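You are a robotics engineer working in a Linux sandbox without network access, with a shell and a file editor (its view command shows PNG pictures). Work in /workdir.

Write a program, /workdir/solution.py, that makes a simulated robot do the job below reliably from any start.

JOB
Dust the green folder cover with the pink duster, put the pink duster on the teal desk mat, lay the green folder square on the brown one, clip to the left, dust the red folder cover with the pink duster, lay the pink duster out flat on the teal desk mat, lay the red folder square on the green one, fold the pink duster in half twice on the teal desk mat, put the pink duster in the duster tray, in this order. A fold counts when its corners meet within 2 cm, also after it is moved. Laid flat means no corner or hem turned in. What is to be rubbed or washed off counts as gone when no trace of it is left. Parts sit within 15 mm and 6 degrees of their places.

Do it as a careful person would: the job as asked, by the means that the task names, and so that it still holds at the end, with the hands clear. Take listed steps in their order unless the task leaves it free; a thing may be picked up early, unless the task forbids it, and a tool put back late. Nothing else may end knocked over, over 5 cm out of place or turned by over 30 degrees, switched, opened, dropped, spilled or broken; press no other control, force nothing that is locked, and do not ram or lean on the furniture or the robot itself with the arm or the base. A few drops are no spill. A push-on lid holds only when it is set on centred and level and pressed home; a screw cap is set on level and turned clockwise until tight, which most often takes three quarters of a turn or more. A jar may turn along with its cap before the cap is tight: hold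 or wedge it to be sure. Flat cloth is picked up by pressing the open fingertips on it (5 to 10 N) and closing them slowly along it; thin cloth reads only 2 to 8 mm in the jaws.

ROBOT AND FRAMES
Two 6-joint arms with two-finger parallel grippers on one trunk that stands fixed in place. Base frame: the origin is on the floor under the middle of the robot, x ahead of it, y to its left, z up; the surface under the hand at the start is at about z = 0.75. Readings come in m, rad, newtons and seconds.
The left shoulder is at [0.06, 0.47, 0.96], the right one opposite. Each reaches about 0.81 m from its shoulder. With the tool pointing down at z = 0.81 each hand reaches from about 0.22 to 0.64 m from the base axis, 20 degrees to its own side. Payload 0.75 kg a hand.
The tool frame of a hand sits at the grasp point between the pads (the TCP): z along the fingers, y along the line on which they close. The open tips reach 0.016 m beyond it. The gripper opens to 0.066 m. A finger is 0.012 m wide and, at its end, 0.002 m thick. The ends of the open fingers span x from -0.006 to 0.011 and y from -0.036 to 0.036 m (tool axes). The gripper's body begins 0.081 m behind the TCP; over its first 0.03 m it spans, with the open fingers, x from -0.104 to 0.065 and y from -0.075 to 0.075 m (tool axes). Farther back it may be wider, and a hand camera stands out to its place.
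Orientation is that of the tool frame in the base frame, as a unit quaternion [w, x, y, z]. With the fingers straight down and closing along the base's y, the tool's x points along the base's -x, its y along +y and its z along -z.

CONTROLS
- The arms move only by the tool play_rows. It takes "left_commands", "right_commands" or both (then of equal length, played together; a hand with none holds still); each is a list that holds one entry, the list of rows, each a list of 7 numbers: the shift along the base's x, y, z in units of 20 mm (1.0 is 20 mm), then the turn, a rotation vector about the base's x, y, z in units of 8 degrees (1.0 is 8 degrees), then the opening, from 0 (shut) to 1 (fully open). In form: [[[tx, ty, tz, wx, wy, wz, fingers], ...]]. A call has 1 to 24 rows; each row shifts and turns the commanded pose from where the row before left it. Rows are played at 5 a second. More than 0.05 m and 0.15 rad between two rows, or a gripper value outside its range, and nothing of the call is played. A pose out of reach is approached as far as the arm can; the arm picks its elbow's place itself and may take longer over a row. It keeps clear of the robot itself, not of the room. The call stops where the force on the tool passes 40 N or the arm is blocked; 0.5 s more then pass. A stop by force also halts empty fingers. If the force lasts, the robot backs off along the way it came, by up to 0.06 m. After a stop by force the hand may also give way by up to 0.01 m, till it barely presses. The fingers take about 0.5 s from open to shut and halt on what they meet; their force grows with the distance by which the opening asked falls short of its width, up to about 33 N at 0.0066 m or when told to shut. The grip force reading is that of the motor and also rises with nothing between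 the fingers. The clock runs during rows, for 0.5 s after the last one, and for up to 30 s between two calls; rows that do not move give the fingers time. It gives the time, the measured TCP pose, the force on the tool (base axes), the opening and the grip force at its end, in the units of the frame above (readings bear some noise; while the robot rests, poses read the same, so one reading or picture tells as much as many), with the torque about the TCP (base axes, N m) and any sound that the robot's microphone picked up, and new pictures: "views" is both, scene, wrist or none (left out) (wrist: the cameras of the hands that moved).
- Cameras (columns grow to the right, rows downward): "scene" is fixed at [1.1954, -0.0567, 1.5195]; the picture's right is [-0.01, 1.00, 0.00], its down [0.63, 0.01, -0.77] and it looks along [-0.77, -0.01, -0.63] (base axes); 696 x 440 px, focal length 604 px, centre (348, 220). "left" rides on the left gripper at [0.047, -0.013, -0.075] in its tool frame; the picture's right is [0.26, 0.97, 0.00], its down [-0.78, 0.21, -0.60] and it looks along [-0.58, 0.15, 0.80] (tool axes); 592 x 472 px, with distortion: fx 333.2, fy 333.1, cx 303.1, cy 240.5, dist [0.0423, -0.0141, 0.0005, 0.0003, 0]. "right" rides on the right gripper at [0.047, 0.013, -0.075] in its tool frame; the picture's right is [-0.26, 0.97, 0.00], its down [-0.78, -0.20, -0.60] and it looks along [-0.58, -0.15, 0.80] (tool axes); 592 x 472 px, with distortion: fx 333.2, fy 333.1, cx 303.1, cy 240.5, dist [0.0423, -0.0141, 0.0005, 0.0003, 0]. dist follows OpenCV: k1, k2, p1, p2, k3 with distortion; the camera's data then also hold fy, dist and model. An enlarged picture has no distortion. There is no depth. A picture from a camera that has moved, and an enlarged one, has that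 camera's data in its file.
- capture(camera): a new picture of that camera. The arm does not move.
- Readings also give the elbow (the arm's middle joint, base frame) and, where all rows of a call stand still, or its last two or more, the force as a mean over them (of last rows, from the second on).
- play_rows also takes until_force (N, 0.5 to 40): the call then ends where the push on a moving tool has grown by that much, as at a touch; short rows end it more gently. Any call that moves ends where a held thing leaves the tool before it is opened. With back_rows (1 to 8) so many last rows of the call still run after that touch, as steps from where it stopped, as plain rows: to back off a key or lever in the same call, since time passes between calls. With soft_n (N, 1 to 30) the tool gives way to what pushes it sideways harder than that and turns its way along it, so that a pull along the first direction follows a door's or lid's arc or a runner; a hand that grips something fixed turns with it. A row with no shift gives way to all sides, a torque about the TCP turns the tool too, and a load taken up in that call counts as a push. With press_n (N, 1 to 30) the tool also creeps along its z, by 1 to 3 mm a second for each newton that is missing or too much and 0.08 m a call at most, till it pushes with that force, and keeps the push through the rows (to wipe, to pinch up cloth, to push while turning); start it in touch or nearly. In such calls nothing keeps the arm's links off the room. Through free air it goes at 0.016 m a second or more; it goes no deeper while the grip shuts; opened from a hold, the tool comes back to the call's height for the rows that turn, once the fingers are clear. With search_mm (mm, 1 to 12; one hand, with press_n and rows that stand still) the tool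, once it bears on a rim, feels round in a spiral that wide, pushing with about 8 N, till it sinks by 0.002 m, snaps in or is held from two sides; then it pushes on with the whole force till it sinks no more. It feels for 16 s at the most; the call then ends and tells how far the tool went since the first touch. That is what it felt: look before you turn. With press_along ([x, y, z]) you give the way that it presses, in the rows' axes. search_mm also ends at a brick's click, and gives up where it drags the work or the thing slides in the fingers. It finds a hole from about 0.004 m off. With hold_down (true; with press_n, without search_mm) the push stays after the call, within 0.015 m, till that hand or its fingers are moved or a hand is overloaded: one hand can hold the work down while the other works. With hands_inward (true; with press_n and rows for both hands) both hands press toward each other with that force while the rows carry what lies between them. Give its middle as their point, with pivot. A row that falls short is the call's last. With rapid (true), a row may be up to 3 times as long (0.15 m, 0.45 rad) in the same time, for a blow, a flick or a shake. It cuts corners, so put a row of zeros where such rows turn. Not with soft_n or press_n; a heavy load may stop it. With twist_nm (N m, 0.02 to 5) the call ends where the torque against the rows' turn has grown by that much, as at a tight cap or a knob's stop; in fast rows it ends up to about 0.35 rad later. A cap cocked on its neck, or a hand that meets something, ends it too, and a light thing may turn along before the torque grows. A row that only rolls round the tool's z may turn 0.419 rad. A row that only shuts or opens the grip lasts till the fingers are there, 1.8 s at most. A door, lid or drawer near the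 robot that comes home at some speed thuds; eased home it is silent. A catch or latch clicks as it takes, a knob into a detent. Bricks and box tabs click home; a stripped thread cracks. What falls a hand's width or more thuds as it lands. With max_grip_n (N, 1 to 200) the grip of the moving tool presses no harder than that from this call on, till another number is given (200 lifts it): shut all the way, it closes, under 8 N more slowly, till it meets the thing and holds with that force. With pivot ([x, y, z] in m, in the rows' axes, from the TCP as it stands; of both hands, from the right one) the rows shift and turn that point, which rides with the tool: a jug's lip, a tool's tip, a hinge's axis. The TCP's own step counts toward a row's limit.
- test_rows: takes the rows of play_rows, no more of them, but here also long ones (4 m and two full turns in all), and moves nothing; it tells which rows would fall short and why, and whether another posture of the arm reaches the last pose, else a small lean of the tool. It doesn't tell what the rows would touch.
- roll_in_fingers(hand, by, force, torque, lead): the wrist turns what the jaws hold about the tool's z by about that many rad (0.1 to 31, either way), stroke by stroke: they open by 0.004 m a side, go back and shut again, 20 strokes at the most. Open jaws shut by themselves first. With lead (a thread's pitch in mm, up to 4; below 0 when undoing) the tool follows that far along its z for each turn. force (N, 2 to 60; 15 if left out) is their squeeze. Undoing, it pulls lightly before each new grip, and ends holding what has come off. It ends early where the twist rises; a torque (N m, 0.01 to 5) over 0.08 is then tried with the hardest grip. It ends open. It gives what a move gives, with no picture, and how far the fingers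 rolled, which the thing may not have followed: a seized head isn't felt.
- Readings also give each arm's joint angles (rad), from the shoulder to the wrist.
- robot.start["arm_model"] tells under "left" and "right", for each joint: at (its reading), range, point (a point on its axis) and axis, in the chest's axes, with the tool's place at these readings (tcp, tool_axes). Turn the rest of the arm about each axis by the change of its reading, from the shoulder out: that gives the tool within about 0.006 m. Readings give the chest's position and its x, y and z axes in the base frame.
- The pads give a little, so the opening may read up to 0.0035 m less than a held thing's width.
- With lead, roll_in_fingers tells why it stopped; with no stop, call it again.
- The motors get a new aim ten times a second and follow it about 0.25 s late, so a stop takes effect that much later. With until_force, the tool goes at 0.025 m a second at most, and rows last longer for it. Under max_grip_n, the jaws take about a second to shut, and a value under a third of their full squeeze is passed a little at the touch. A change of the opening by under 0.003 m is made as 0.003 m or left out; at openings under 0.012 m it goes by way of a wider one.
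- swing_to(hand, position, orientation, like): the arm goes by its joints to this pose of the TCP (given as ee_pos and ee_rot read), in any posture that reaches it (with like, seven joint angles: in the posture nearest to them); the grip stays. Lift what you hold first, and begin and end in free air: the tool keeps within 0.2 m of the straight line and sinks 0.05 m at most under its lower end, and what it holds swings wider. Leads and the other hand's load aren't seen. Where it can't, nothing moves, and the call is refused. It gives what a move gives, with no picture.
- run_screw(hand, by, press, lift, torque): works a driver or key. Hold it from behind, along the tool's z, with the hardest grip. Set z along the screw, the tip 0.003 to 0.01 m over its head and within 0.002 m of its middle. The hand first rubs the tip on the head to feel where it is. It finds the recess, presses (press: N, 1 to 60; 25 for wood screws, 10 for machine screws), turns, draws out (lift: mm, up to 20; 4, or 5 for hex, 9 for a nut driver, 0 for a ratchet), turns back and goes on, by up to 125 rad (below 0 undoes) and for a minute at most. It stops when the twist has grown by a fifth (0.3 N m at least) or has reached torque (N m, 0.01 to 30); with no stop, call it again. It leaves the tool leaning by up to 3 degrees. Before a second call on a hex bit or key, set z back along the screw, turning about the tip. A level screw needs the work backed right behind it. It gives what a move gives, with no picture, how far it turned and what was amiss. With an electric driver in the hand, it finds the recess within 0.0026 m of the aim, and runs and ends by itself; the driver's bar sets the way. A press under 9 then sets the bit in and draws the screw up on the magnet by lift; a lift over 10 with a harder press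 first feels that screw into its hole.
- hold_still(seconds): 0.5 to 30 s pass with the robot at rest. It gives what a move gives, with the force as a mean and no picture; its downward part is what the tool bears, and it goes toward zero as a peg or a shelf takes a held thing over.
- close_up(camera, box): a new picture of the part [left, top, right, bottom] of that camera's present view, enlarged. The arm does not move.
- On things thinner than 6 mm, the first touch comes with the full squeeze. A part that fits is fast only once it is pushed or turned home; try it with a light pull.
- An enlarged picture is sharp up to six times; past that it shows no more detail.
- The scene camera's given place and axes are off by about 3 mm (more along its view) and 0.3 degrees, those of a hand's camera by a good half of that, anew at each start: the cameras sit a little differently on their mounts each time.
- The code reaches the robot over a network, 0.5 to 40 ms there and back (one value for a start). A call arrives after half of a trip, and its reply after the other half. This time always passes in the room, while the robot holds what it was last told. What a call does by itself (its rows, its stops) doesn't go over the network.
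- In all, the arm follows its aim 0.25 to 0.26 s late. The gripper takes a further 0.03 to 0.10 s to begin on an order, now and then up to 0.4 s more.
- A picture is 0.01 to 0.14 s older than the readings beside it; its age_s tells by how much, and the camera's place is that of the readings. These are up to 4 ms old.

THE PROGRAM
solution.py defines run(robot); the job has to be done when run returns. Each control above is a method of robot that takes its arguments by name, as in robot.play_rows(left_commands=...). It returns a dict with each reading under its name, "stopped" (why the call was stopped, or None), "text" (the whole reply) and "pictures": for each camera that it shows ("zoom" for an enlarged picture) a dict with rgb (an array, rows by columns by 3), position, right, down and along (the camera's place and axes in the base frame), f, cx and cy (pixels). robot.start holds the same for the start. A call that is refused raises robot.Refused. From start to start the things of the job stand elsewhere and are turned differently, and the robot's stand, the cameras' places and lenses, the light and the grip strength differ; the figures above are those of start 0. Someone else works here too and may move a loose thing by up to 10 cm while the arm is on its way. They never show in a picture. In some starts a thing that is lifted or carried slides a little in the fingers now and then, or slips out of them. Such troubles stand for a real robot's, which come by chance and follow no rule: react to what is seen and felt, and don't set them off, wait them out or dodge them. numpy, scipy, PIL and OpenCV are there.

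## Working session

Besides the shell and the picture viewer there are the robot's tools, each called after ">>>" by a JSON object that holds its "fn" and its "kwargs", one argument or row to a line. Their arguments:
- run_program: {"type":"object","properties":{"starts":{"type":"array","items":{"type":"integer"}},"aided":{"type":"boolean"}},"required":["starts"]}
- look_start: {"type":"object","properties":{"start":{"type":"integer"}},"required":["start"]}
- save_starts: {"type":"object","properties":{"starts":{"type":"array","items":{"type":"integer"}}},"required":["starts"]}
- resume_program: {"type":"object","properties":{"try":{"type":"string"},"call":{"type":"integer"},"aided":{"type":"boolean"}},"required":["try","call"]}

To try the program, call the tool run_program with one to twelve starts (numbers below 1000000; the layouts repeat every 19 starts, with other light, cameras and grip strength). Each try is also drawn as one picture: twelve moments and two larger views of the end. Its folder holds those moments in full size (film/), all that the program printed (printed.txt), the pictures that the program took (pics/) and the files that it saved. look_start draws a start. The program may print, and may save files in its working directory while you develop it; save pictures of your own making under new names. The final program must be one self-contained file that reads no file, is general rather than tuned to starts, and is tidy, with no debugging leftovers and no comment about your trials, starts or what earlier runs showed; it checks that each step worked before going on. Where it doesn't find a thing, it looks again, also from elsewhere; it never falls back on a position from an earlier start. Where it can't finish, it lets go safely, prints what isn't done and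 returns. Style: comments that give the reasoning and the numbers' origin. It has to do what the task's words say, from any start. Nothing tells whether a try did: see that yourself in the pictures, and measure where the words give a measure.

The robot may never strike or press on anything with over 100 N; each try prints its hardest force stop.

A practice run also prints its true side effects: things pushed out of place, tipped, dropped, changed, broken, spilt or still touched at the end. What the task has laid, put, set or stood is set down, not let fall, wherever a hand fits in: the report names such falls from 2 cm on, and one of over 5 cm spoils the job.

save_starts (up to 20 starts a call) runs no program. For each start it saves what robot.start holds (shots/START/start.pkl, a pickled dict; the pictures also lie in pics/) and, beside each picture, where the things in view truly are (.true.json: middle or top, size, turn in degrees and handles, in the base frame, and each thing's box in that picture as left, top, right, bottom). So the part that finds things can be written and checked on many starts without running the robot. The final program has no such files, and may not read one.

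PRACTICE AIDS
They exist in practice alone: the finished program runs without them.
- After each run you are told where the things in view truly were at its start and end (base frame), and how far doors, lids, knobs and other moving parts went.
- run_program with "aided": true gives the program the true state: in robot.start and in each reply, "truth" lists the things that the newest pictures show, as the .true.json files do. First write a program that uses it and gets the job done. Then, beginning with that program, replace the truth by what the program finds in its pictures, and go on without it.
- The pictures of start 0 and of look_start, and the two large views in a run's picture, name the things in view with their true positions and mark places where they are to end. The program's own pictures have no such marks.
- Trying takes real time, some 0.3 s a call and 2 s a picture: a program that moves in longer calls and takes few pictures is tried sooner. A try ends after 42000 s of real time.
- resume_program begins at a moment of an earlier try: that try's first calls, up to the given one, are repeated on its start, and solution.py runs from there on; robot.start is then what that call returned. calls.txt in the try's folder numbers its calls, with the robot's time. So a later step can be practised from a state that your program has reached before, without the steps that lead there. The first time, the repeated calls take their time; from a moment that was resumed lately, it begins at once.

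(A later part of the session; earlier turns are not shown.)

```bash
cd /workdir; ls; ls dev runs; wc -l dev/*.py
```

```text
__pycache__
dev
pics
runs
shots
solution.py
start0
tmp
dev:
base0.py
build.sh
cal1.py
dustmap.py
fake.py
fitk.py
kin.py
lib.py
m_dbg.py
m_kin.py
m_move.py
m_see.py
rel.py
sheet.py
t1.py
t2.py
t3.py
t4.py
t5.py
t6.py
t7.py
t8.py
t9.py
t_base.py
tv1.py

runs:
002_start0
003_start0
004_start0
005_start0
005_start2
005_start3
005_start7
006_start0
006_start15
006_start16
006_start2
006_start3
006_start7
006_start8
007_start0
007_start1
007_start10
007_start13
007_start15
007_start2
007_start3
007_start4
007_start5
007_start6
007_start7
007_start8
008_start0
008_start10
008_start13
008_start2
008_start4
008_start6
009_start0
009_start1
009_start16
009_start2
009_start7
009_start8
010_start0
010_start1
010_start16
010_start2
010_start3
010_start5
010_start6
010_start7
010_start8
010_start9
011_start0
011_start1
011_start10
011_start13
011_start16
011_start2
011_start5
011_start9
   43 dev/base0.py
   39 dev/cal1.py
   11 dev/dustmap.py
   25 dev/fake.py
   11 dev/fitk.py
   24 dev/kin.py
   20 dev/lib.py
   23 dev/m_dbg.py
   67 dev/m_kin.py
  140 dev/m_move.py
  228 dev/m_see.py
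   14 dev/rel.py
   14 dev/sheet.py
   32 dev/t1.py
   28 dev/t2.py
   18 dev/t3.py
  129 dev/t4.py
  117 dev/t5.py
   97 dev/t6.py
  112 dev/t7.py
   78 dev/t8.py
   69 dev/t9.py
   60 dev/t_base.py
   13 dev/tv1.py
 1412 total
```

```bash
cd /workdir; cat dev/m_kin.py dev/m_move.py dev/m_dbg.py dev/build.sh
```

```text
import copy

import numpy as np
import cv2
from scipy import ndimage, optimize
from scipy.spatial.transform import Rotation

LEFT, RIGHT = "left", "right"
X, Y, Z = np.eye(3)
TIP = 0.016             # the fingertips lie this far beyond the TCP
JAW = 0.066             # full opening

# Link lengths and joint ranges as given in robot.start["arm_model"].
SHOULDER = {LEFT: np.array([0.06, 0.47, 0.96]), RIGHT: np.array([0.06, -0.47, 0.96])}
UPPER_ARM, FOREARM, HAND = 0.3059, 0.3000, 0.1997
UPPER_ARM_AT_ZERO = 1.3747          # elevation of the upper arm when its joint reads zero
JOINT_LOW = np.array([-3.05, -1.81, 0.035, -3.05, -1.83, -3.05])
JOINT_HIGH = np.array([3.05, 1.22, 3.10, 3.05, 2.19, 3.05])
LINK_TO_TOOL = np.array([[0.0, 0, 1], [0, 1, 0], [-1, 0, 0]])
WRIST_REACH = 0.590                 # short of the stretched arm (0.606), where it cannot be steered
DOWN = np.diag([-1.0, 1.0, -1.0])   # fingers down, closing along y


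def vec(*values):
    return np.array(values, float)


def unit(v):
    return np.asarray(v, float) / np.linalg.norm(v)


def turn(axis, angle):
    return Rotation.from_rotvec(np.asarray(axis, float) * angle).as_matrix()


def turn_between(a, b):
    """Rotation vector, in base axes, that takes orientation a to b."""
    return Rotation.from_matrix(b @ a.T).as_rotvec()


def forward(side, q):
    """TCP, tool axes and Jacobian for joint angles in the right arm's sense."""
    yaw = turn(Z, q[0])
    upper = yaw @ turn(Y, q[1] - UPPER_ARM_AT_ZERO)
    fore = yaw @ turn(Y, q[1] + q[2] - np.pi / 2)
    link = fore @ turn(X, q[3]) @ turn(Y, q[4])
    shoulder = SHOULDER[side]
    elbow = shoulder + UPPER_ARM * upper[:, 0]
    wrist = elbow + FOREARM * fore[:, 0]
    tcp = wrist + HAND * link[:, 0]
    axes = [Z, yaw[:, 1], yaw[:, 1], fore[:, 0], link[:, 1], link[:, 0]]
    points = [shoulder, shoulder, elbow, wrist, wrist, wrist]
    jacobian = np.array([np.r_[np.cross(a, tcp - p), a] for a, p in zip(axes, points)]).T
    return tcp, link @ turn(X, q[5]) @ LINK_TO_TOOL, jacobian


def inverse(side, tcp, rot):
    """Joint angles with the elbow up and the wrist bent downward."""
    to_wrist = tcp - HAND * rot[:, 2] - SHOULDER[side]
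    length = min(np.linalg.norm(to_wrist), UPPER_ARM + FOREARM - 1e-6)
    slope = np.arctan2(to_wrist[2], np.hypot(*to_wrist[:2]))
    upper = slope + np.arccos((UPPER_ARM**2 + length**2 - FOREARM**2) / (2 * UPPER_ARM * length))
    fore = slope - np.arccos((FOREARM**2 + length**2 - UPPER_ARM**2) / (2 * FOREARM * length))
    yaw = np.arctan2(to_wrist[1], to_wrist[0])
    wrist = (turn(Z, yaw) @ turn(Y, -fore)).T @ rot @ LINK_TO_TOOL.T
    pitch = UPPER_ARM_AT_ZERO - upper
    return np.r_[yaw, pitch, np.pi / 2 - pitch - fore, Rotation.from_matrix(wrist).as_euler("XYX")]


# ----------------------------------------------------------------------------- moving

ROW_SHIFT, ROW_TURN = 0.020, np.radians(8)      # units of a row
MAX_SHIFT, MAX_TURN = 0.045, 0.14               # per row, just under the robot's limits
ROWS_PER_CALL = 24


def pointing(yaw=0.0, lean=0.0, toward=0.0):
    """Fingers down, closing along y turned by yaw, the tips leaning toward an azimuth (degrees)."""
    azimuth = np.radians(toward)
    axis = vec(np.sin(azimuth), -np.cos(azimuth), 0)
    return turn(axis, np.radians(lean)) @ turn(Z, np.radians(yaw)) @ DOWN


class Path:
    """Poses of the point between the fingertips, one for each row."""

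    def __init__(self, hand):
        self.hand, self.side = hand, hand.side
        self.tip, self.rot, self.grip = hand.aim, hand.aim_rot, hand.grip
        self.poses = []

    def to(self, tip=None, rot=None, grip=None, step=MAX_SHIFT, rows=1):
        tip = self.tip if tip is None else np.array(tip, float)
        rot = self.hand.within_reach(tip, self.rot if rot is None else rot)
        grip = self.grip if grip is None else grip
        shift, rotation = tip - self.tip, turn_between(self.rot, rot)
        rows = int(np.ceil(max(rows, np.linalg.norm(shift) / step, np.linalg.norm(rotation) / 0.11) - 1e-6))
        for share in np.arange(1, rows + 1) / rows:
            place = self.tip + share * shift
            self.poses.append((place, self.hand.within_reach(place, turn(rotation, share) @ self.rot),
                               self.grip + share * (grip - self.grip)))
        self.tip, self.rot, self.grip = tip, rot, grip
        return self

    def by(self, shift, **how):
        return self.to(self.tip + shift, **how)


class Hand:
    """One arm: where it is, and its aim, which the soft joints follow only roughly.
    Both are true poses, that is the readings corrected by the hand's tilt and shift."""

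    def __init__(self, robot, side):
        self.robot, self.side = robot, side
        self.tilt, self.shift = np.eye(3), np.zeros(3)
        self.read(robot.start)
        self.aim, self.aim_rot, self.grip = self.tip, self.rot, min(self.width, JAW)

    def read(self, reply):
        w, x, y, z = reply[self.side + "_ee_rot"]
        self.rot = self.tilt @ Rotation.from_quat([x, y, z, w]).as_matrix()
        self.tip = reply[self.side + "_ee_pos"] + self.shift + TIP * self.rot[:, 2]
        self.picture = reply.get("pictures", {}).get(self.side)
        self.force = np.array(reply.get(self.side + "_mean force") or reply[self.side + "_force"])
        self.width = reply[self.side + "_gripper_width"]

    @property
    def tcp(self):
        return self.tip - TIP * self.rot[:, 2]

    def view(self):
        """What the hand's camera sees now."""
        if self.picture is None:
            self.picture = self.robot.capture(camera=self.side)["pictures"][self.side]
        return View(self.picture).corrected(self.tilt, self.tcp - self.shift, self.shift)

    def correct(self, rotation, shift):
        """Take note that the hand truly stands turned about its TCP and shifted by this much more."""
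        self.tip = self.tip + shift + TIP * (rotation @ self.rot - self.rot)[:, 2]
        self.aim = self.aim + shift + TIP * (rotation @ self.aim_rot - self.aim_rot)[:, 2]
        self.rot, self.aim_rot = rotation @ self.rot, rotation @ self.aim_rot
        self.tilt, self.shift = rotation @ self.tilt, self.shift + shift

    def within_reach(self, tip, rot, axis=None, reach=WRIST_REACH):
        """The orientation, leant outward (about axis, if given) no more than reaching the tip needs."""
        to_tip = tip - self.shift - SHOULDER[self.side]
        best = np.cross(rot[:, 2], to_tip)
        axis = unit(best) if axis is None else unit(axis) * np.sign(axis @ best)
        leant = Rotation.from_rotvec(np.outer(np.radians(np.arange(0, 75, 0.5)), axis)).as_matrix() @ rot
        distances = np.linalg.norm(to_tip - TIP * leant[:, :, 2] - HAND * leant[:, :, 2] @ self.tilt, axis=1)
        good = np.flatnonzero(distances <= reach)
        return leant[good[0] if len(good) else distances.argmin()]

    def path(self):
        return Path(self)

    def rows(self, poses):
        rows, tcp, rot = [], self.aim - TIP * self.aim_rot[:, 2], self.aim_rot
        for tip, next_rot, grip in poses:
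            shift, rotation = tip - TIP * next_rot[:, 2] - tcp, turn_between(rot, next_rot)
            shift *= min(1, 0.0499 / max(np.linalg.norm(shift), 1e-9))
            rotation *= min(1, 0.149 / max(np.linalg.norm(rotation), 1e-9))
            rows.append([*(shift / ROW_SHIFT).tolist(), *(rotation @ self.tilt / ROW_TURN).tolist(), float(np.clip(grip / JAW, 0, 1))])
            tcp, rot = tcp + shift, turn(rotation, 1) @ rot
        return rows, tcp + TIP * rot[:, 2], rot

    def to(self, tip=None, rot=None, grip=None, step=MAX_SHIFT, rows=1, **options):
        return play(self.path().to(tip, rot, grip, step, rows), **options)

    def by(self, shift, **how):
        return self.to(self.aim + shift, **how)


def play(*paths, **options):
    """Follow the paths of one or both hands together; returns why they ended early, or None."""
    length = max(len(path.poses) for path in paths)
    for path in paths:
        path.poses += [(path.tip, path.rot, path.grip)] * (length - len(path.poses))
    for first in range(0, length, ROWS_PER_CALL):
        plans = [path.hand.rows(path.poses[first:first + ROWS_PER_CALL]) for path in paths]
        commands = {path.side + "_commands": [plan[0]] for path, plan in zip(paths, plans)}
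        reply = paths[0].hand.robot.play_rows(**commands, **options)
        why = reply["stopped"] or ("out of reach" if "out of reach" in reply["text"] else None)
        for path, (rows, end, end_rot) in zip(paths, plans):
            hand = path.hand
            hand.read(reply)
            hand.grip = rows[-1][6] * JAW
            if why is None:
                hand.aim, hand.aim_rot = end, end_rot
            elif "row's line" in why:
                line = unit(end - hand.aim)
                hand.aim = hand.aim + line * ((hand.tip - hand.aim) @ line)
            else:
                hand.aim, hand.aim_rot = hand.tip, hand.rot
            trace(hand, reply, options)
        if why:
            return why
    return None


def in_step(*moves, step=MAX_SHIFT, rows=1):
    """Extend several paths, each given as (path, tip, rot), so that they arrive together."""
    for path, tip, rot in moves:
        rot = path.hand.within_reach(tip, path.rot if rot is None else rot)
        rows = max(rows, np.linalg.norm(tip - path.tip) / step, np.linalg.norm(turn_between(path.rot, rot)) / 0.11)
    for path, tip, rot in moves:
        path.to(tip, rot, rows=rows)


import time, pickle, sys
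np.set_printoptions(precision=4,suppress=True,linewidth=200)
LOG=[]; T0=time.time(); LAST={}
def note(*a):
    with open('trace.txt','a') as f: print(*a,file=f)
def mm(v): return np.round(np.asarray(v)*1000).astype(int).tolist()
def trace(h,l,options):
    s=h.side; LAST.update(l)
    LOG.append((s,h.aim,h.aim_rot,{k:v for k,v in l.items() if k!='pictures'},options)); pickle.dump(LOG,open('log.pkl','wb'))
    f=sys._getframe(2)
    while f.f_code.co_name in('to','by','play'): f=f.f_back
    extra=(l['stopped'] or '')[:90]+' '.join(x[:110] for x in l['text'].split('\n') if 'reach' in x or 'sound' in x or 'heard' in x)
    note(f"{f.f_code.co_name[:10]}:{f.f_lineno} t={l['time_s']:.1f} {s[0]} {mm(h.tip)} e={mm(h.tip-h.aim)} ln={np.degrees(np.arccos(-h.rot[2,2])):.0f} F={np.round(h.force).astype(int).tolist()} w={h.width*1000:.1f} g={l[s+'_grasp_force']:.0f} {extra}".replace(', ',' '))
def zoom(robot,c,r=.15):
    if 'cam' not in LAST: LAST['cam']=robot.start['pictures']['scene'] if 'scene' in robot.start.get('pictures',{}) else robot.capture(camera='scene')['pictures']['scene']
    p=LAST['cam']
    d=np.array(c)-p['position']; a=d@p['along']; u=p['cx']+p['f']*(d@p['right'])/a; v=p['cy']+p['f']*(d@p['down'])/a; k=p['f']*r/a
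    return robot.close_up(camera='scene',box=[int(max(0,u-k)),int(max(0,v-k*.63)),int(min(696,u+k)),int(min(440,v+k*.63))])
def truth(reply,name):
    return [t for t in reply['truth'] if t['name']==name and 'centre' in t][0]
KEYS={(444,249):0,(444,271):1,(463,272):2,(436,216):3,(386,151):4,(399,188):5,(411,171):6,(458,252):7,(439,227):8,(451,164):9,(385,102):10,(504,257):11,(481,257):12,(499,256):13,(402,167):14,(439,226):15,(424,273):16,(491,262):17,(459,271):18}
#!/bin/sh
cd /workdir; cat dev/m_kin.py dev/m_move.py dev/m_see.py dev/m_dbg.py dev/t_base.py dev/$1.py > solution.py; python -m py_compile solution.py
```

```bash
cd /workdir; cat dev/m_see.py dev/t_base.py dev/t9.py
```

```text
# ----------------------------------------------------------------------------- seeing

# Sizes (length along x, width along y) and heights of the things of the job, in m.
TABLE_TOP, MAT_TOP, CLOTH_TOP = 0.750, 0.754, 0.759
MAT_SIZE, FOLDER_SIZE, TRAY_SIZE = (0.33, 0.37), (0.365, 0.233), (0.29, 0.225)
FOLDER_THICKNESS, TAB, TRAY_TOP = 0.014, 0.011, 0.785
DESK = (0.12, 0.90, -0.90, 0.55)        # the part of the desk that is searched: x and y ranges


class Pose:
    """Where a flat thing lies: its middle, at the height of its top, and its turn about z."""

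    def __init__(self, x, y, z, yaw):
        self.middle, self.yaw = vec(x, y, z), yaw
        self.axes = turn(Z, yaw)
        self.ahead, self.left = self.axes[:, 0], self.axes[:, 1]

    def at(self, ahead, left, up=0.0):
        return self.middle + self.axes @ vec(ahead, left, up)

    def local(self, point):
        return (point - self.middle) @ self.axes

    def moved(self, x, y, yaw=0.0, z=0.0):
        return Pose(*(self.middle + vec(x, y, z)), self.yaw + yaw)


class View:
    """A picture with its camera; tells where points of the base frame lie in it."""

    def __init__(self, picture):
        self.rgb = np.asarray(picture["rgb"], np.float32)
        self.position = np.array(picture["position"], float)
        self.axes = np.array([picture["right"], picture["down"], picture["along"]], float)
        self.focal = vec(picture["f"], picture.get("fy", picture["f"]))
        self.centre = vec(picture["cx"], picture["cy"])
        self.dist = np.array(picture.get("dist", np.zeros(5)), float)

    def corrected(self, rotation=np.eye(3), about=np.zeros(3), shift=np.zeros(3)):
        """The same picture from a camera turned about a point and shifted."""
        view = copy.copy(self)
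        view.position = about + rotation @ (self.position - about) + shift
        view.axes = self.axes @ rotation.T
        return view

    def pixels(self, points):
        local = (np.asarray(points) - self.position) @ self.axes.T
        flat = local[..., :2] / np.maximum(local[..., 2:], 1e-3)
        square = np.minimum((flat**2).sum(-1, keepdims=True), 2.5)
        # The tangential terms shift a point by under half a pixel and are left out.
        return flat * (1 + self.dist[0] * square + self.dist[1] * square**2) * self.focal + self.centre - 0.5

    def sample(self, image, points):
        """Values of a picture-sized array at the points; NaN outside the picture."""
        uv = self.pixels(points)
        return ndimage.map_coordinates(image, [uv[..., 1], uv[..., 0]], order=1, cval=np.nan, output=np.float32)

    def box(self, points, margin=6):
        uv = self.pixels(points)
        size = self.rgb.shape[1::-1]
        low = np.clip(uv.min(0) - margin, 0, np.subtract(size, 40))
        high = np.clip(uv.max(0) + margin, low + 40, size)
        return [int(v) for v in (*low, *high)]


def ramp(value, low, high):
    return np.clip((value - low) / (high - low), 0, 1)


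def likeness(view, colour):
    """How much each pixel has the colour, 0 to 1. Ratios of channels stand up to exposure, and the
    limits lie midway between the things' own ratios, which leaves room for a colour cast."""
    r, g, b = np.moveaxis(cv2.GaussianBlur(view.rgb, (0, 0), 0.8) + 8, -1, 0)
    green_red, green_blue = np.log(g / r), np.log(g / b)
    if colour == "teal":
        return ramp(green_red, 0.15, 0.40) * ramp(green_blue, 0.42, 0.28)
    if colour == "green":
        return ramp(green_red, 0.20, 0.45) * ramp(green_blue, 0.24, 0.36)
    if colour == "red":
        return ramp(-green_red, 0.60, 0.80) * ramp(green_blue, 0.45, 0.30) * ramp(r, 45, 70)
    if colour == "brown":
        return ramp(-green_red, 0.12, 0.25) * ramp(green_blue, 0.20, 0.40) * ramp(r, 75, 100)
    return ramp(np.minimum(np.minimum(r, g), b), 65, 105) * ramp(green_red, 0.30, 0.18) * ramp(green_blue, 0.40, 0.28)


class Plan:
    """A level grid in the base frame, to look at a picture from above."""

    def __init__(self, pose, x0, x1, y0, y1, cell):
        self.cell = cell
        ahead, left = np.meshgrid(np.arange(x0, x1, cell), np.arange(y0, y1, cell), indexing="ij")
        self.local = np.stack([ahead, left, np.zeros_like(left)], -1)
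        self.points = pose.middle + self.local @ pose.axes.T

    @classmethod
    def of_desk(cls, height, cell=0.004):
        return cls(Pose(0, 0, height, 0), *DESK, cell)


def largest_patch(mask):
    labels, count = ndimage.label(mask)
    return labels == 1 + np.bincount(labels.ravel())[1:].argmax() if count else mask


def outline(corners, spacing=0.008):
    """Points along a counter-clockwise polygon, with their outward normals."""
    corners = np.array([(*corner, 0.0) for corner in corners])
    points, normals = [], []
    for a, b in zip(corners, np.roll(corners, -1, 0)):
        count = max(1, int(np.linalg.norm(b - a) / spacing))
        points += [a + (b - a) * (i + 0.5) / count for i in range(count)]
        normals += [np.cross(unit(b - a), Z)] * count
    return np.array(points), np.array(normals)


def rectangle(length, width):
    return [(length / 2, -width / 2), (length / 2, width / 2), (-length / 2, width / 2), (-length / 2, -width / 2)]


MAT_OUTLINE = outline(rectangle(*MAT_SIZE))
TRAY_OUTLINE = outline(rectangle(*TRAY_SIZE))
FOLDER_OUTLINE = outline(rectangle(*FOLDER_SIZE)[:3] + [
    (-FOLDER_SIZE[0] / 2, -FOLDER_SIZE[1] / 2 - TAB), (-0.008, -FOLDER_SIZE[1] / 2 - TAB), (0.002, -FOLDER_SIZE[1] / 2)])


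def edge_contrast(view, image, pose, shape, gap, thickness=0.0):
    """Mean of inside less outside along a thing's silhouette; it peaks at the thing's true pose.
    On sides that face the camera the silhouette runs along the thing's foot."""
    points, normals = pose.middle + shape[0] @ pose.axes.T, shape[1] @ pose.axes.T
    points = points - thickness * Z * (((view.position - points) * normals).sum(1, keepdims=True) > 0)
    offsets = gap * vec(0.2, 0.6, 1.0)[:, None, None] * normals
    values = view.sample(image, np.array([points - offsets, points + offsets]))
    return np.nan_to_num(values[0] - values[1]).mean()


def climb(score, start, steps, gaps):
    """Maximise score(parameters, gap) by pattern search; the steps shrink with the gap."""
    best = np.array(start, float)
    for gap in gaps:
        value = score(best, gap)
        for scale in (0.6, 0.3, 0.12):
            for _ in range(25):
                moves = np.diag(steps) * gap * scale
                trials = np.r_[best + moves, best - moves]
                values = np.array([score(trial, gap) for trial in trials])
                # Moving along all rising axes at once gets along ridges that no single axis follows.
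                slope = values[:len(best)] - values[len(best):]
                joint = best + slope / (np.abs(slope).max() + 1e-12) @ moves
                trials, values = np.r_[trials, [joint]], np.r_[values, score(joint, gap)]
                if values.max() <= value + 1e-6:
                    break
                best, value = trials[values.argmax()], values.max()
    return best, value


def fit_pose(view, image, guess, shape, thickness, gaps=(0.016, 0.008, 0.004)):
    def score(change, gap):
        return edge_contrast(view, image, guess.moved(*change), shape, gap, thickness)

    change, value = climb(score, np.zeros(3), (1, 1, 6), gaps)
    return guess.moved(*change), value


def search_pose(view, image, height, size, shape, thickness, turns=range(-45, 46, 3)):
    """Try the thing's outline all over the desk, then refine the best places."""
    plan = Plan.of_desk(height - thickness / 2)
    seen = view.sample(image, plan.points)
    known, seen = np.isfinite(seen).astype(np.float32), np.nan_to_num(seen)
    found = []
    for yaw in np.radians(turns):
        window = Plan(Pose(0, 0, 0, -yaw), -0.24, 0.2401, -0.24, 0.2401, plan.cell).points
        outside = np.maximum(np.abs(window[..., 0]) - size[0] / 2, np.abs(window[..., 1]) - size[1] / 2)
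        kernel = np.where(np.abs(outside) < 0.018, -np.sign(outside), 0).astype(np.float32)
        match = cv2.filter2D(seen - 0.5 * known, -1, kernel, borderType=cv2.BORDER_CONSTANT)
        found.append((match.max(), Pose(*plan.points.reshape(-1, 3)[match.argmax(), :2], height, yaw)))
    found.sort(key=lambda entry: -entry[0])
    return max((fit_pose(view, image, pose, shape, thickness) for _, pose in found[:3]), key=lambda entry: entry[1])


# The open fingers as the right hand's camera sees them (pixels); the left hand's are their mirror image.
FINGERS = ([(0, 285), (190, 192), (205, 225), (155, 472), (0, 472)], [(405, 128), (606, 135), (606, 472), (580, 472), (405, 170)])


def without_fingers(image, side):
    mask = np.zeros(image.shape, np.uint8)
    for finger in map(np.array, FINGERS):
        cv2.fillPoly(mask, [(finger if side == RIGHT else (606, 0) + finger * (-1, 1)).astype(np.int32)], 1)
    return np.where(cv2.dilate(mask, np.ones((25, 25), np.uint8)), np.nan, image)


def find_edges(view, image, points, normals, reach):
    """For each outline point, the pixel along its normal where the image falls off most steeply."""
    uv = view.pixels(points)
    along = view.pixels(points + 0.001 * np.cross(Z, normals)) - uv
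    across = along[:, ::-1] * (1, -1) / (np.linalg.norm(along, axis=1, keepdims=True) + 1e-12)
    across *= np.sign((across * (view.pixels(points + 0.001 * normals) - uv)).sum(1, keepdims=True))
    steps = np.arange(-reach - 3, reach + 4.0)
    line = uv[:, None] + steps[None, :, None] * across[:, None]
    profile = ndimage.map_coordinates(image, [line[..., 1], line[..., 0]], order=1, cval=np.nan)
    fall = np.nan_to_num(sum(profile[:, i:i - 6] - profile[:, 6 - i:len(steps) - i] for i in range(3))) / 3
    steps = steps[3:-3]
    best = (fall - 0.002 * np.abs(steps)).argmax(1)
    found = (fall[np.arange(len(best)), best] > 0.45) & ((points - view.position) @ view.axes[2] > 0.03)
    weight = np.where(np.abs(steps - steps[best][:, None]) <= 2, np.maximum(fall - 0.3, 0), 0)
    offset = (weight * steps).sum(1) / (weight.sum(1) + 1e-9)
    return found, (uv + offset[:, None] * across)[found], across[found]


def fit_camera(view, image, pose, shape, tcp, doubt):
    """Shift and turn of a hand that bring a known outline onto the edges in its picture, and the number of
    edge points that agree. doubt is how far off (m, rad) the hand may be; it settles what the edges leave open."""
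    points, normals = pose.middle + shape[0] @ pose.axes.T, shape[1] @ pose.axes.T
    doubt, change = np.repeat(doubt, 3), np.zeros(6)

    def moved(change):
        return view.corrected(turn(change[3:], 1), tcp, change[:3])

    for reach in (45, 30, 16, 8, 5, 4):
        found, edges, across = find_edges(moved(change), image, points, normals, reach)

        def misfit(change):
            return np.r_[((moved(change).pixels(points[found]) - edges) * across).sum(1) / 2, change / doubt]

        fit = optimize.least_squares(misfit, change, loss="soft_l1" if reach > 10 else "cauchy", x_scale=doubt)
        change = fit.x
    return turn(change[3:], 1), change[:3], int((np.abs(fit.fun[:-6]) < 0.5).sum())
def setup(robot):
    global L,R,G,C,RB,MAT
    RB=robot
    L,R=Hand(robot,LEFT),Hand(robot,RIGHT)
    g=truth(robot.start,'green folder'); m=truth(robot.start,'teal desk mat')
    G=np.array(g['centre']); G[2]=.813; MAT=Pose(*m['centre'][:2],.754,np.radians(m['yaw']+90)); C=MAT.middle
    return KEYS[(int(round(G[0]*1000)),int(round(G[1]*1000)))]
def cloth(tag,c=None,r=.26):
    t=[t for t in zoom(RB,C if c is None else c,r)['truth'] if t['name']=='pink duster']
    if not t: note('##',tag,'not seen'); return None
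    t=t[0]; o=np.array(t['own_corners']); note('##',tag,str(mm(o)).replace(', ',' '),t['lies_open'],t['top_z'])
    return o
def park(hs=None):
    play(*[h.path().to(vec(.3,.4 if h is L else -.4,1.02),DOWN) for h in hs or (L,R)])
def calibrate(h):
    first=not getattr(h,'known',False); v=h.view()
    rot,sh,n=fit_camera(v,without_fingers(likeness(v,'teal'),h.side),MAT,MAT_OUTLINE,h.tcp,(.004,.06) if first else (.002,.012))
    note('# cal',h.side,n,mm(sh),np.degrees(Rotation.from_matrix(rot).as_rotvec()).round(1))
    if n>=25: h.correct(rot,sh); h.known=True
def steer(goals,step=.02,**o):
    """goals: (hand,tip,rot); adds the present lag to the aim"""
    ps=[h.path() for h,_,_ in goals]
    in_step(*[(p,t+np.clip(h.aim-h.tip,-.025,.025),h.aim_rot@h.rot.T@r) for p,(h,t,r) in zip(ps,goals)],step=step)
    return play(*ps,**o)
def descend(make,cal=True):
    T=make()
    play(*[h.path().to(t+(.15 if cal else .06)*Z,r,.066 if cal else w).to(t+(.11 if cal else .04)*Z,r,step=.02) for h,t,r,w in T])
    if cal:
        for h,*_ in T: calibrate(h)
        T=make(); play(*[h.path().to(t+.05*Z,r,w,step=.025) for h,t,r,w in T])
    steer([(h,t+.022*Z,r) for h,t,r,w in T],.012)
    steer([(h,t+.004*Z,r) for h,t,r,w in T],.008,views='wrist')
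    for h,t,r,w in T: note('# off',h.side,mm(h.tip-t),np.degrees(turn_between(r,h.rot)).round(1))
    return T
def az(v): return np.degrees(np.arctan2(v[1],v[0]))
def edge_pose(h,hem,inward,yaw,w,d,lean,top):
    h.inward=inward; t=hem+inward*(d-w/2); s=np.sin(np.radians(lean)); t[2]=max(.754+w/2*s,top-w/2*s)
    r=pointing(yaw,lean,az(inward)); r=h.within_reach(t+.02*Z,r,r[:,1],.575)
    return (h,t,r,w)
def shut(hs,press,follow):
    play(*[h.path().to(rows=3).to(h.aim+h.inward*follow*h.grip/2,grip=0,rows=3 if follow else 2) for h in hs],press_n=press,press_along=[0,0,-1],views='wrist')
def pinch(make,press,good,follow=0,tries=4):
    todo=None
    for k in range(tries):
        o=cloth('look')
        T=descend(lambda:[t for t in make(o,k) if todo is None or t[0] in todo],cal=k==0)
        hs=[t[0] for t in T]; shut(hs,press+k,follow); cloth('shut')
        for h,t,r,w in T: h.held=r; note('# drift',h.side,mm(h.tip-t))
        play(*[h.path().to(h.tip+.045*Z+.012*h.inward,step=.015) for h in hs],views='wrist'); o=cloth('after')
        note('## widths',[round(h.width*1000,1) for h in hs])
        todo=[h for h in hs if not good(h,o)]
        if not todo: return True
        play(*[h.path().by(-.035*Z-.01*unit((o.mean(0)-h.tip)*vec(1,1,0)),step=.015).to(grip=.04).by(.06*Z) for h in todo])
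    return False
def follow(ends,way,axis,step=.025):
    ps=[h.path() for h,_,_ in ends]
    for b,z in way: in_step(*[(p,e+axis*b+z*Z,r) for p,(h,e,r) in zip(ps,ends)],step=step)
    return play(*ps)
def flat(v): return unit(v*vec(1,1,0))
def gap(o): return max(np.linalg.norm((a-b)[:2]) for a in o for b in o)
S=.02
def place(goal,tag):
    o=cloth('over'+tag); steer([(h,t+.012*Z,r) for h,t,r in goal(o)],.012)
    T=goal(o); steer(T,.008,views='wrist'); cloth('down'+tag)
    for h,t,r in T: note('# off',h.side,mm(h.tip-t))
def fold1(w,d,lean,fo,pre):
    def near(o,k):
        left=flat(o[0]-o[1]); ahead=np.cross(left,Z)
        return [edge_pose(h,c-g*left*S,ahead,az(ahead)-g*90,w+.004*k,d+.004*k,lean,.760) for h,c,g in((L,o[0],1),(R,o[1],-1))]
    if not pinch(near,6,lambda h,o:h.width>.0015,fo): return None
    n=.27-d; span=.297-2*S
    x0=C[0]-.085; ends=[(L,vec(x0,C[1]-.015+span/2+.002,.757),L.held),(R,vec(x0,C[1]-.015-span/2-.002,.757),R.held)]
    follow(ends,[(.02,.14),(.02,n+.07),(-.04,n+.06)],X,.035)
    follow(ends,[(-.04,n+.025),(0,n),(.54*n,.72*n),(.78*n,.44*n),(.82*n,.32*n)],X); cloth('flipped')
    follow(ends,[(.55*n,.4*n),(d+.04,.075),(d+.008,.045)],X)
    def goal(o):
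        left=flat(o[3]-o[2]); ahead=np.cross(left,Z); mid=(o[3]+o[2])/2
        return [(h,vec(*(c+ahead*(d-.009)+left*pre+g*left*(span/2-np.linalg.norm(c-mid)))[:2],.767),h.held) for h,c,g in((L,o[3],1),(R,o[2],-1))]
    place(goal,'1')
    play(*[h.path().to(h.aim-X*w/2,grip=w,rows=4).by(.09*Z,step=.025).to(grip=.066) for h in(L,R)],views='wrist'); o=cloth('fold1')
    note('## gaps1',mm(o[0]-o[3]),mm(o[1]-o[2])); park([L]); return True
def fold2(w,d,lean,e,fo,zr,sweep):
    def end(o,k):
        left=flat(o[0]+o[3]-o[1]-o[2]); ahead=np.cross(left,Z); c=(o[1]+o[2])/2
        return [edge_pose(R,c+ahead*e,left,az(ahead),w+.004*k,d+.004*k,lean,.766)]
    def both(h,o):
        if h.width<.002: return False
        play(h.path().by(vec(0,.03,.05),step=.02),views='wrist'); o=cloth('test')
        if min(o[1][2],o[2][2])>.775: return True
        play(h.path().by(vec(0,-.03,-.05),step=.02)); return False
    if not pinch(end,8,both,fo): return False
    o=cloth('strip'); c=(o[0]+o[3])/2; r=R.within_reach(vec(R.aim[0],c[1]-.02,.80),DOWN,Y,.58); ends=[(R,vec(c[0]+e,c[1],.76),r)]
    follow(ends,[(-.18,.14),(-.12,.14),(-d-.03,.1),(-d-.015,zr+.035)],Y)
    def goal(o):
        left=flat(o[0]+o[3]-o[1]-o[2]); left=flat(left+10*Y); ahead=np.cross(left,Z)
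        return [(R,vec(*((o[0]+o[3])/2-left*(d+.004+.25*(zr-.02))+ahead*e)[:2],.76+zr),r)]
    place(goal,'2')
    play(R.path().to(R.aim+Y*.018,grip=.04,rows=3),views='wrist'); cloth('opened')
    if sweep: play(R.path().by(Y*(d+.012)+.004*Z,step=.012),views='wrist')
    play(R.path().by(.09*Z,step=.025).to(grip=.066),views='wrist'); park([R]); o=cloth('fold2')
    note('## gaps2',mm(o-o.mean(0)),mm(gap(o))); return mm(gap(o))
def carry(w,d,lean,e,fo):
    def end(o,k):
        c=o.mean(0); c[1]=o[:,1].max()
        return [edge_pose(L,c+X*e,-Y,0,w+.004*k,d+.004*k,lean,.778)]
    def both(h,o):
        if h.width<.002: return False
        play(h.path().by(vec(0,-.03,.05),step=.02),views='wrist'); o=cloth('test')
        if o[:,2].min()>.785: return True
        play(h.path().by(vec(0,.03,-.05),step=.02)); return False
    if not pinch(end,9,both,fo,3): return False
    play(L.path().by(vec(0,-.03,.15),step=.025)); cloth('hang',C+.1*Z,.3)
    n=.15-d; ends=[(L,G+vec(0,.055,.018),L.held)]
    follow(ends,[(-n-.035,n+.06)],Y,.035); cloth('hang',G+.08*Z)
    follow(ends,[(-n-.035,n+.025),(-n-.01,n),(-.46*n-.012,.69*n),(-.18*n-.01,.37*n),(-.04*n-.006,.145*n)],Y,.02); steer(ends,.008,views='wrist'); cloth('laid',G,.2)
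    play(L.path().to(L.aim+Y*w/2,grip=w,rows=4).by(.09*Z,step=.025),views='wrist'); park([L]); o=cloth('end',G,.2)
    note('## gaps3',mm(o-o.mean(0)),mm(gap(o))); return mm(gap(o))
def run(robot):
    s=setup(robot); B=(.032,.023,9)
    V={0:(B+(0,.007),(.04,.028,15,.065,1,.022,1),(.055,.04,20,.05,1)),
       1:(B+(0,.007),(.04,.028,15,.075,1.4,.045,1),(.05,.035,27,.065,1)),
       2:(B+(1,.007),(.036,.024,20,.065,1,.045,0),(.06,.045,18,.035,1)),
       16:(B+(1,.007),(.045,.033,14,.065,1.4,.022,0),(.045,.03,30,.05,1)),
       5:(B+(.5,.012),(.036,.024,15,.055,.7,.033,1),(.055,.04,20,.065,.5)),
       9:(B+(.5,.012),(.04,.028,20,.075,1,.033,1),(.05,.035,22,.035,1.4)),
       10:(B+(0,.007),(.04,.028,15,.065,1.4,.022,1),(.05,.035,22,.05,1)),
       13:(B+(0,.012),(.04,.028,15,.065,1,.033,1),(.055,.04,20,.05,1.4))}
    a,b,c=V[s]; park()
    g=fold1(*a) and fold2(*b); print(g, g and carry(*c))
```

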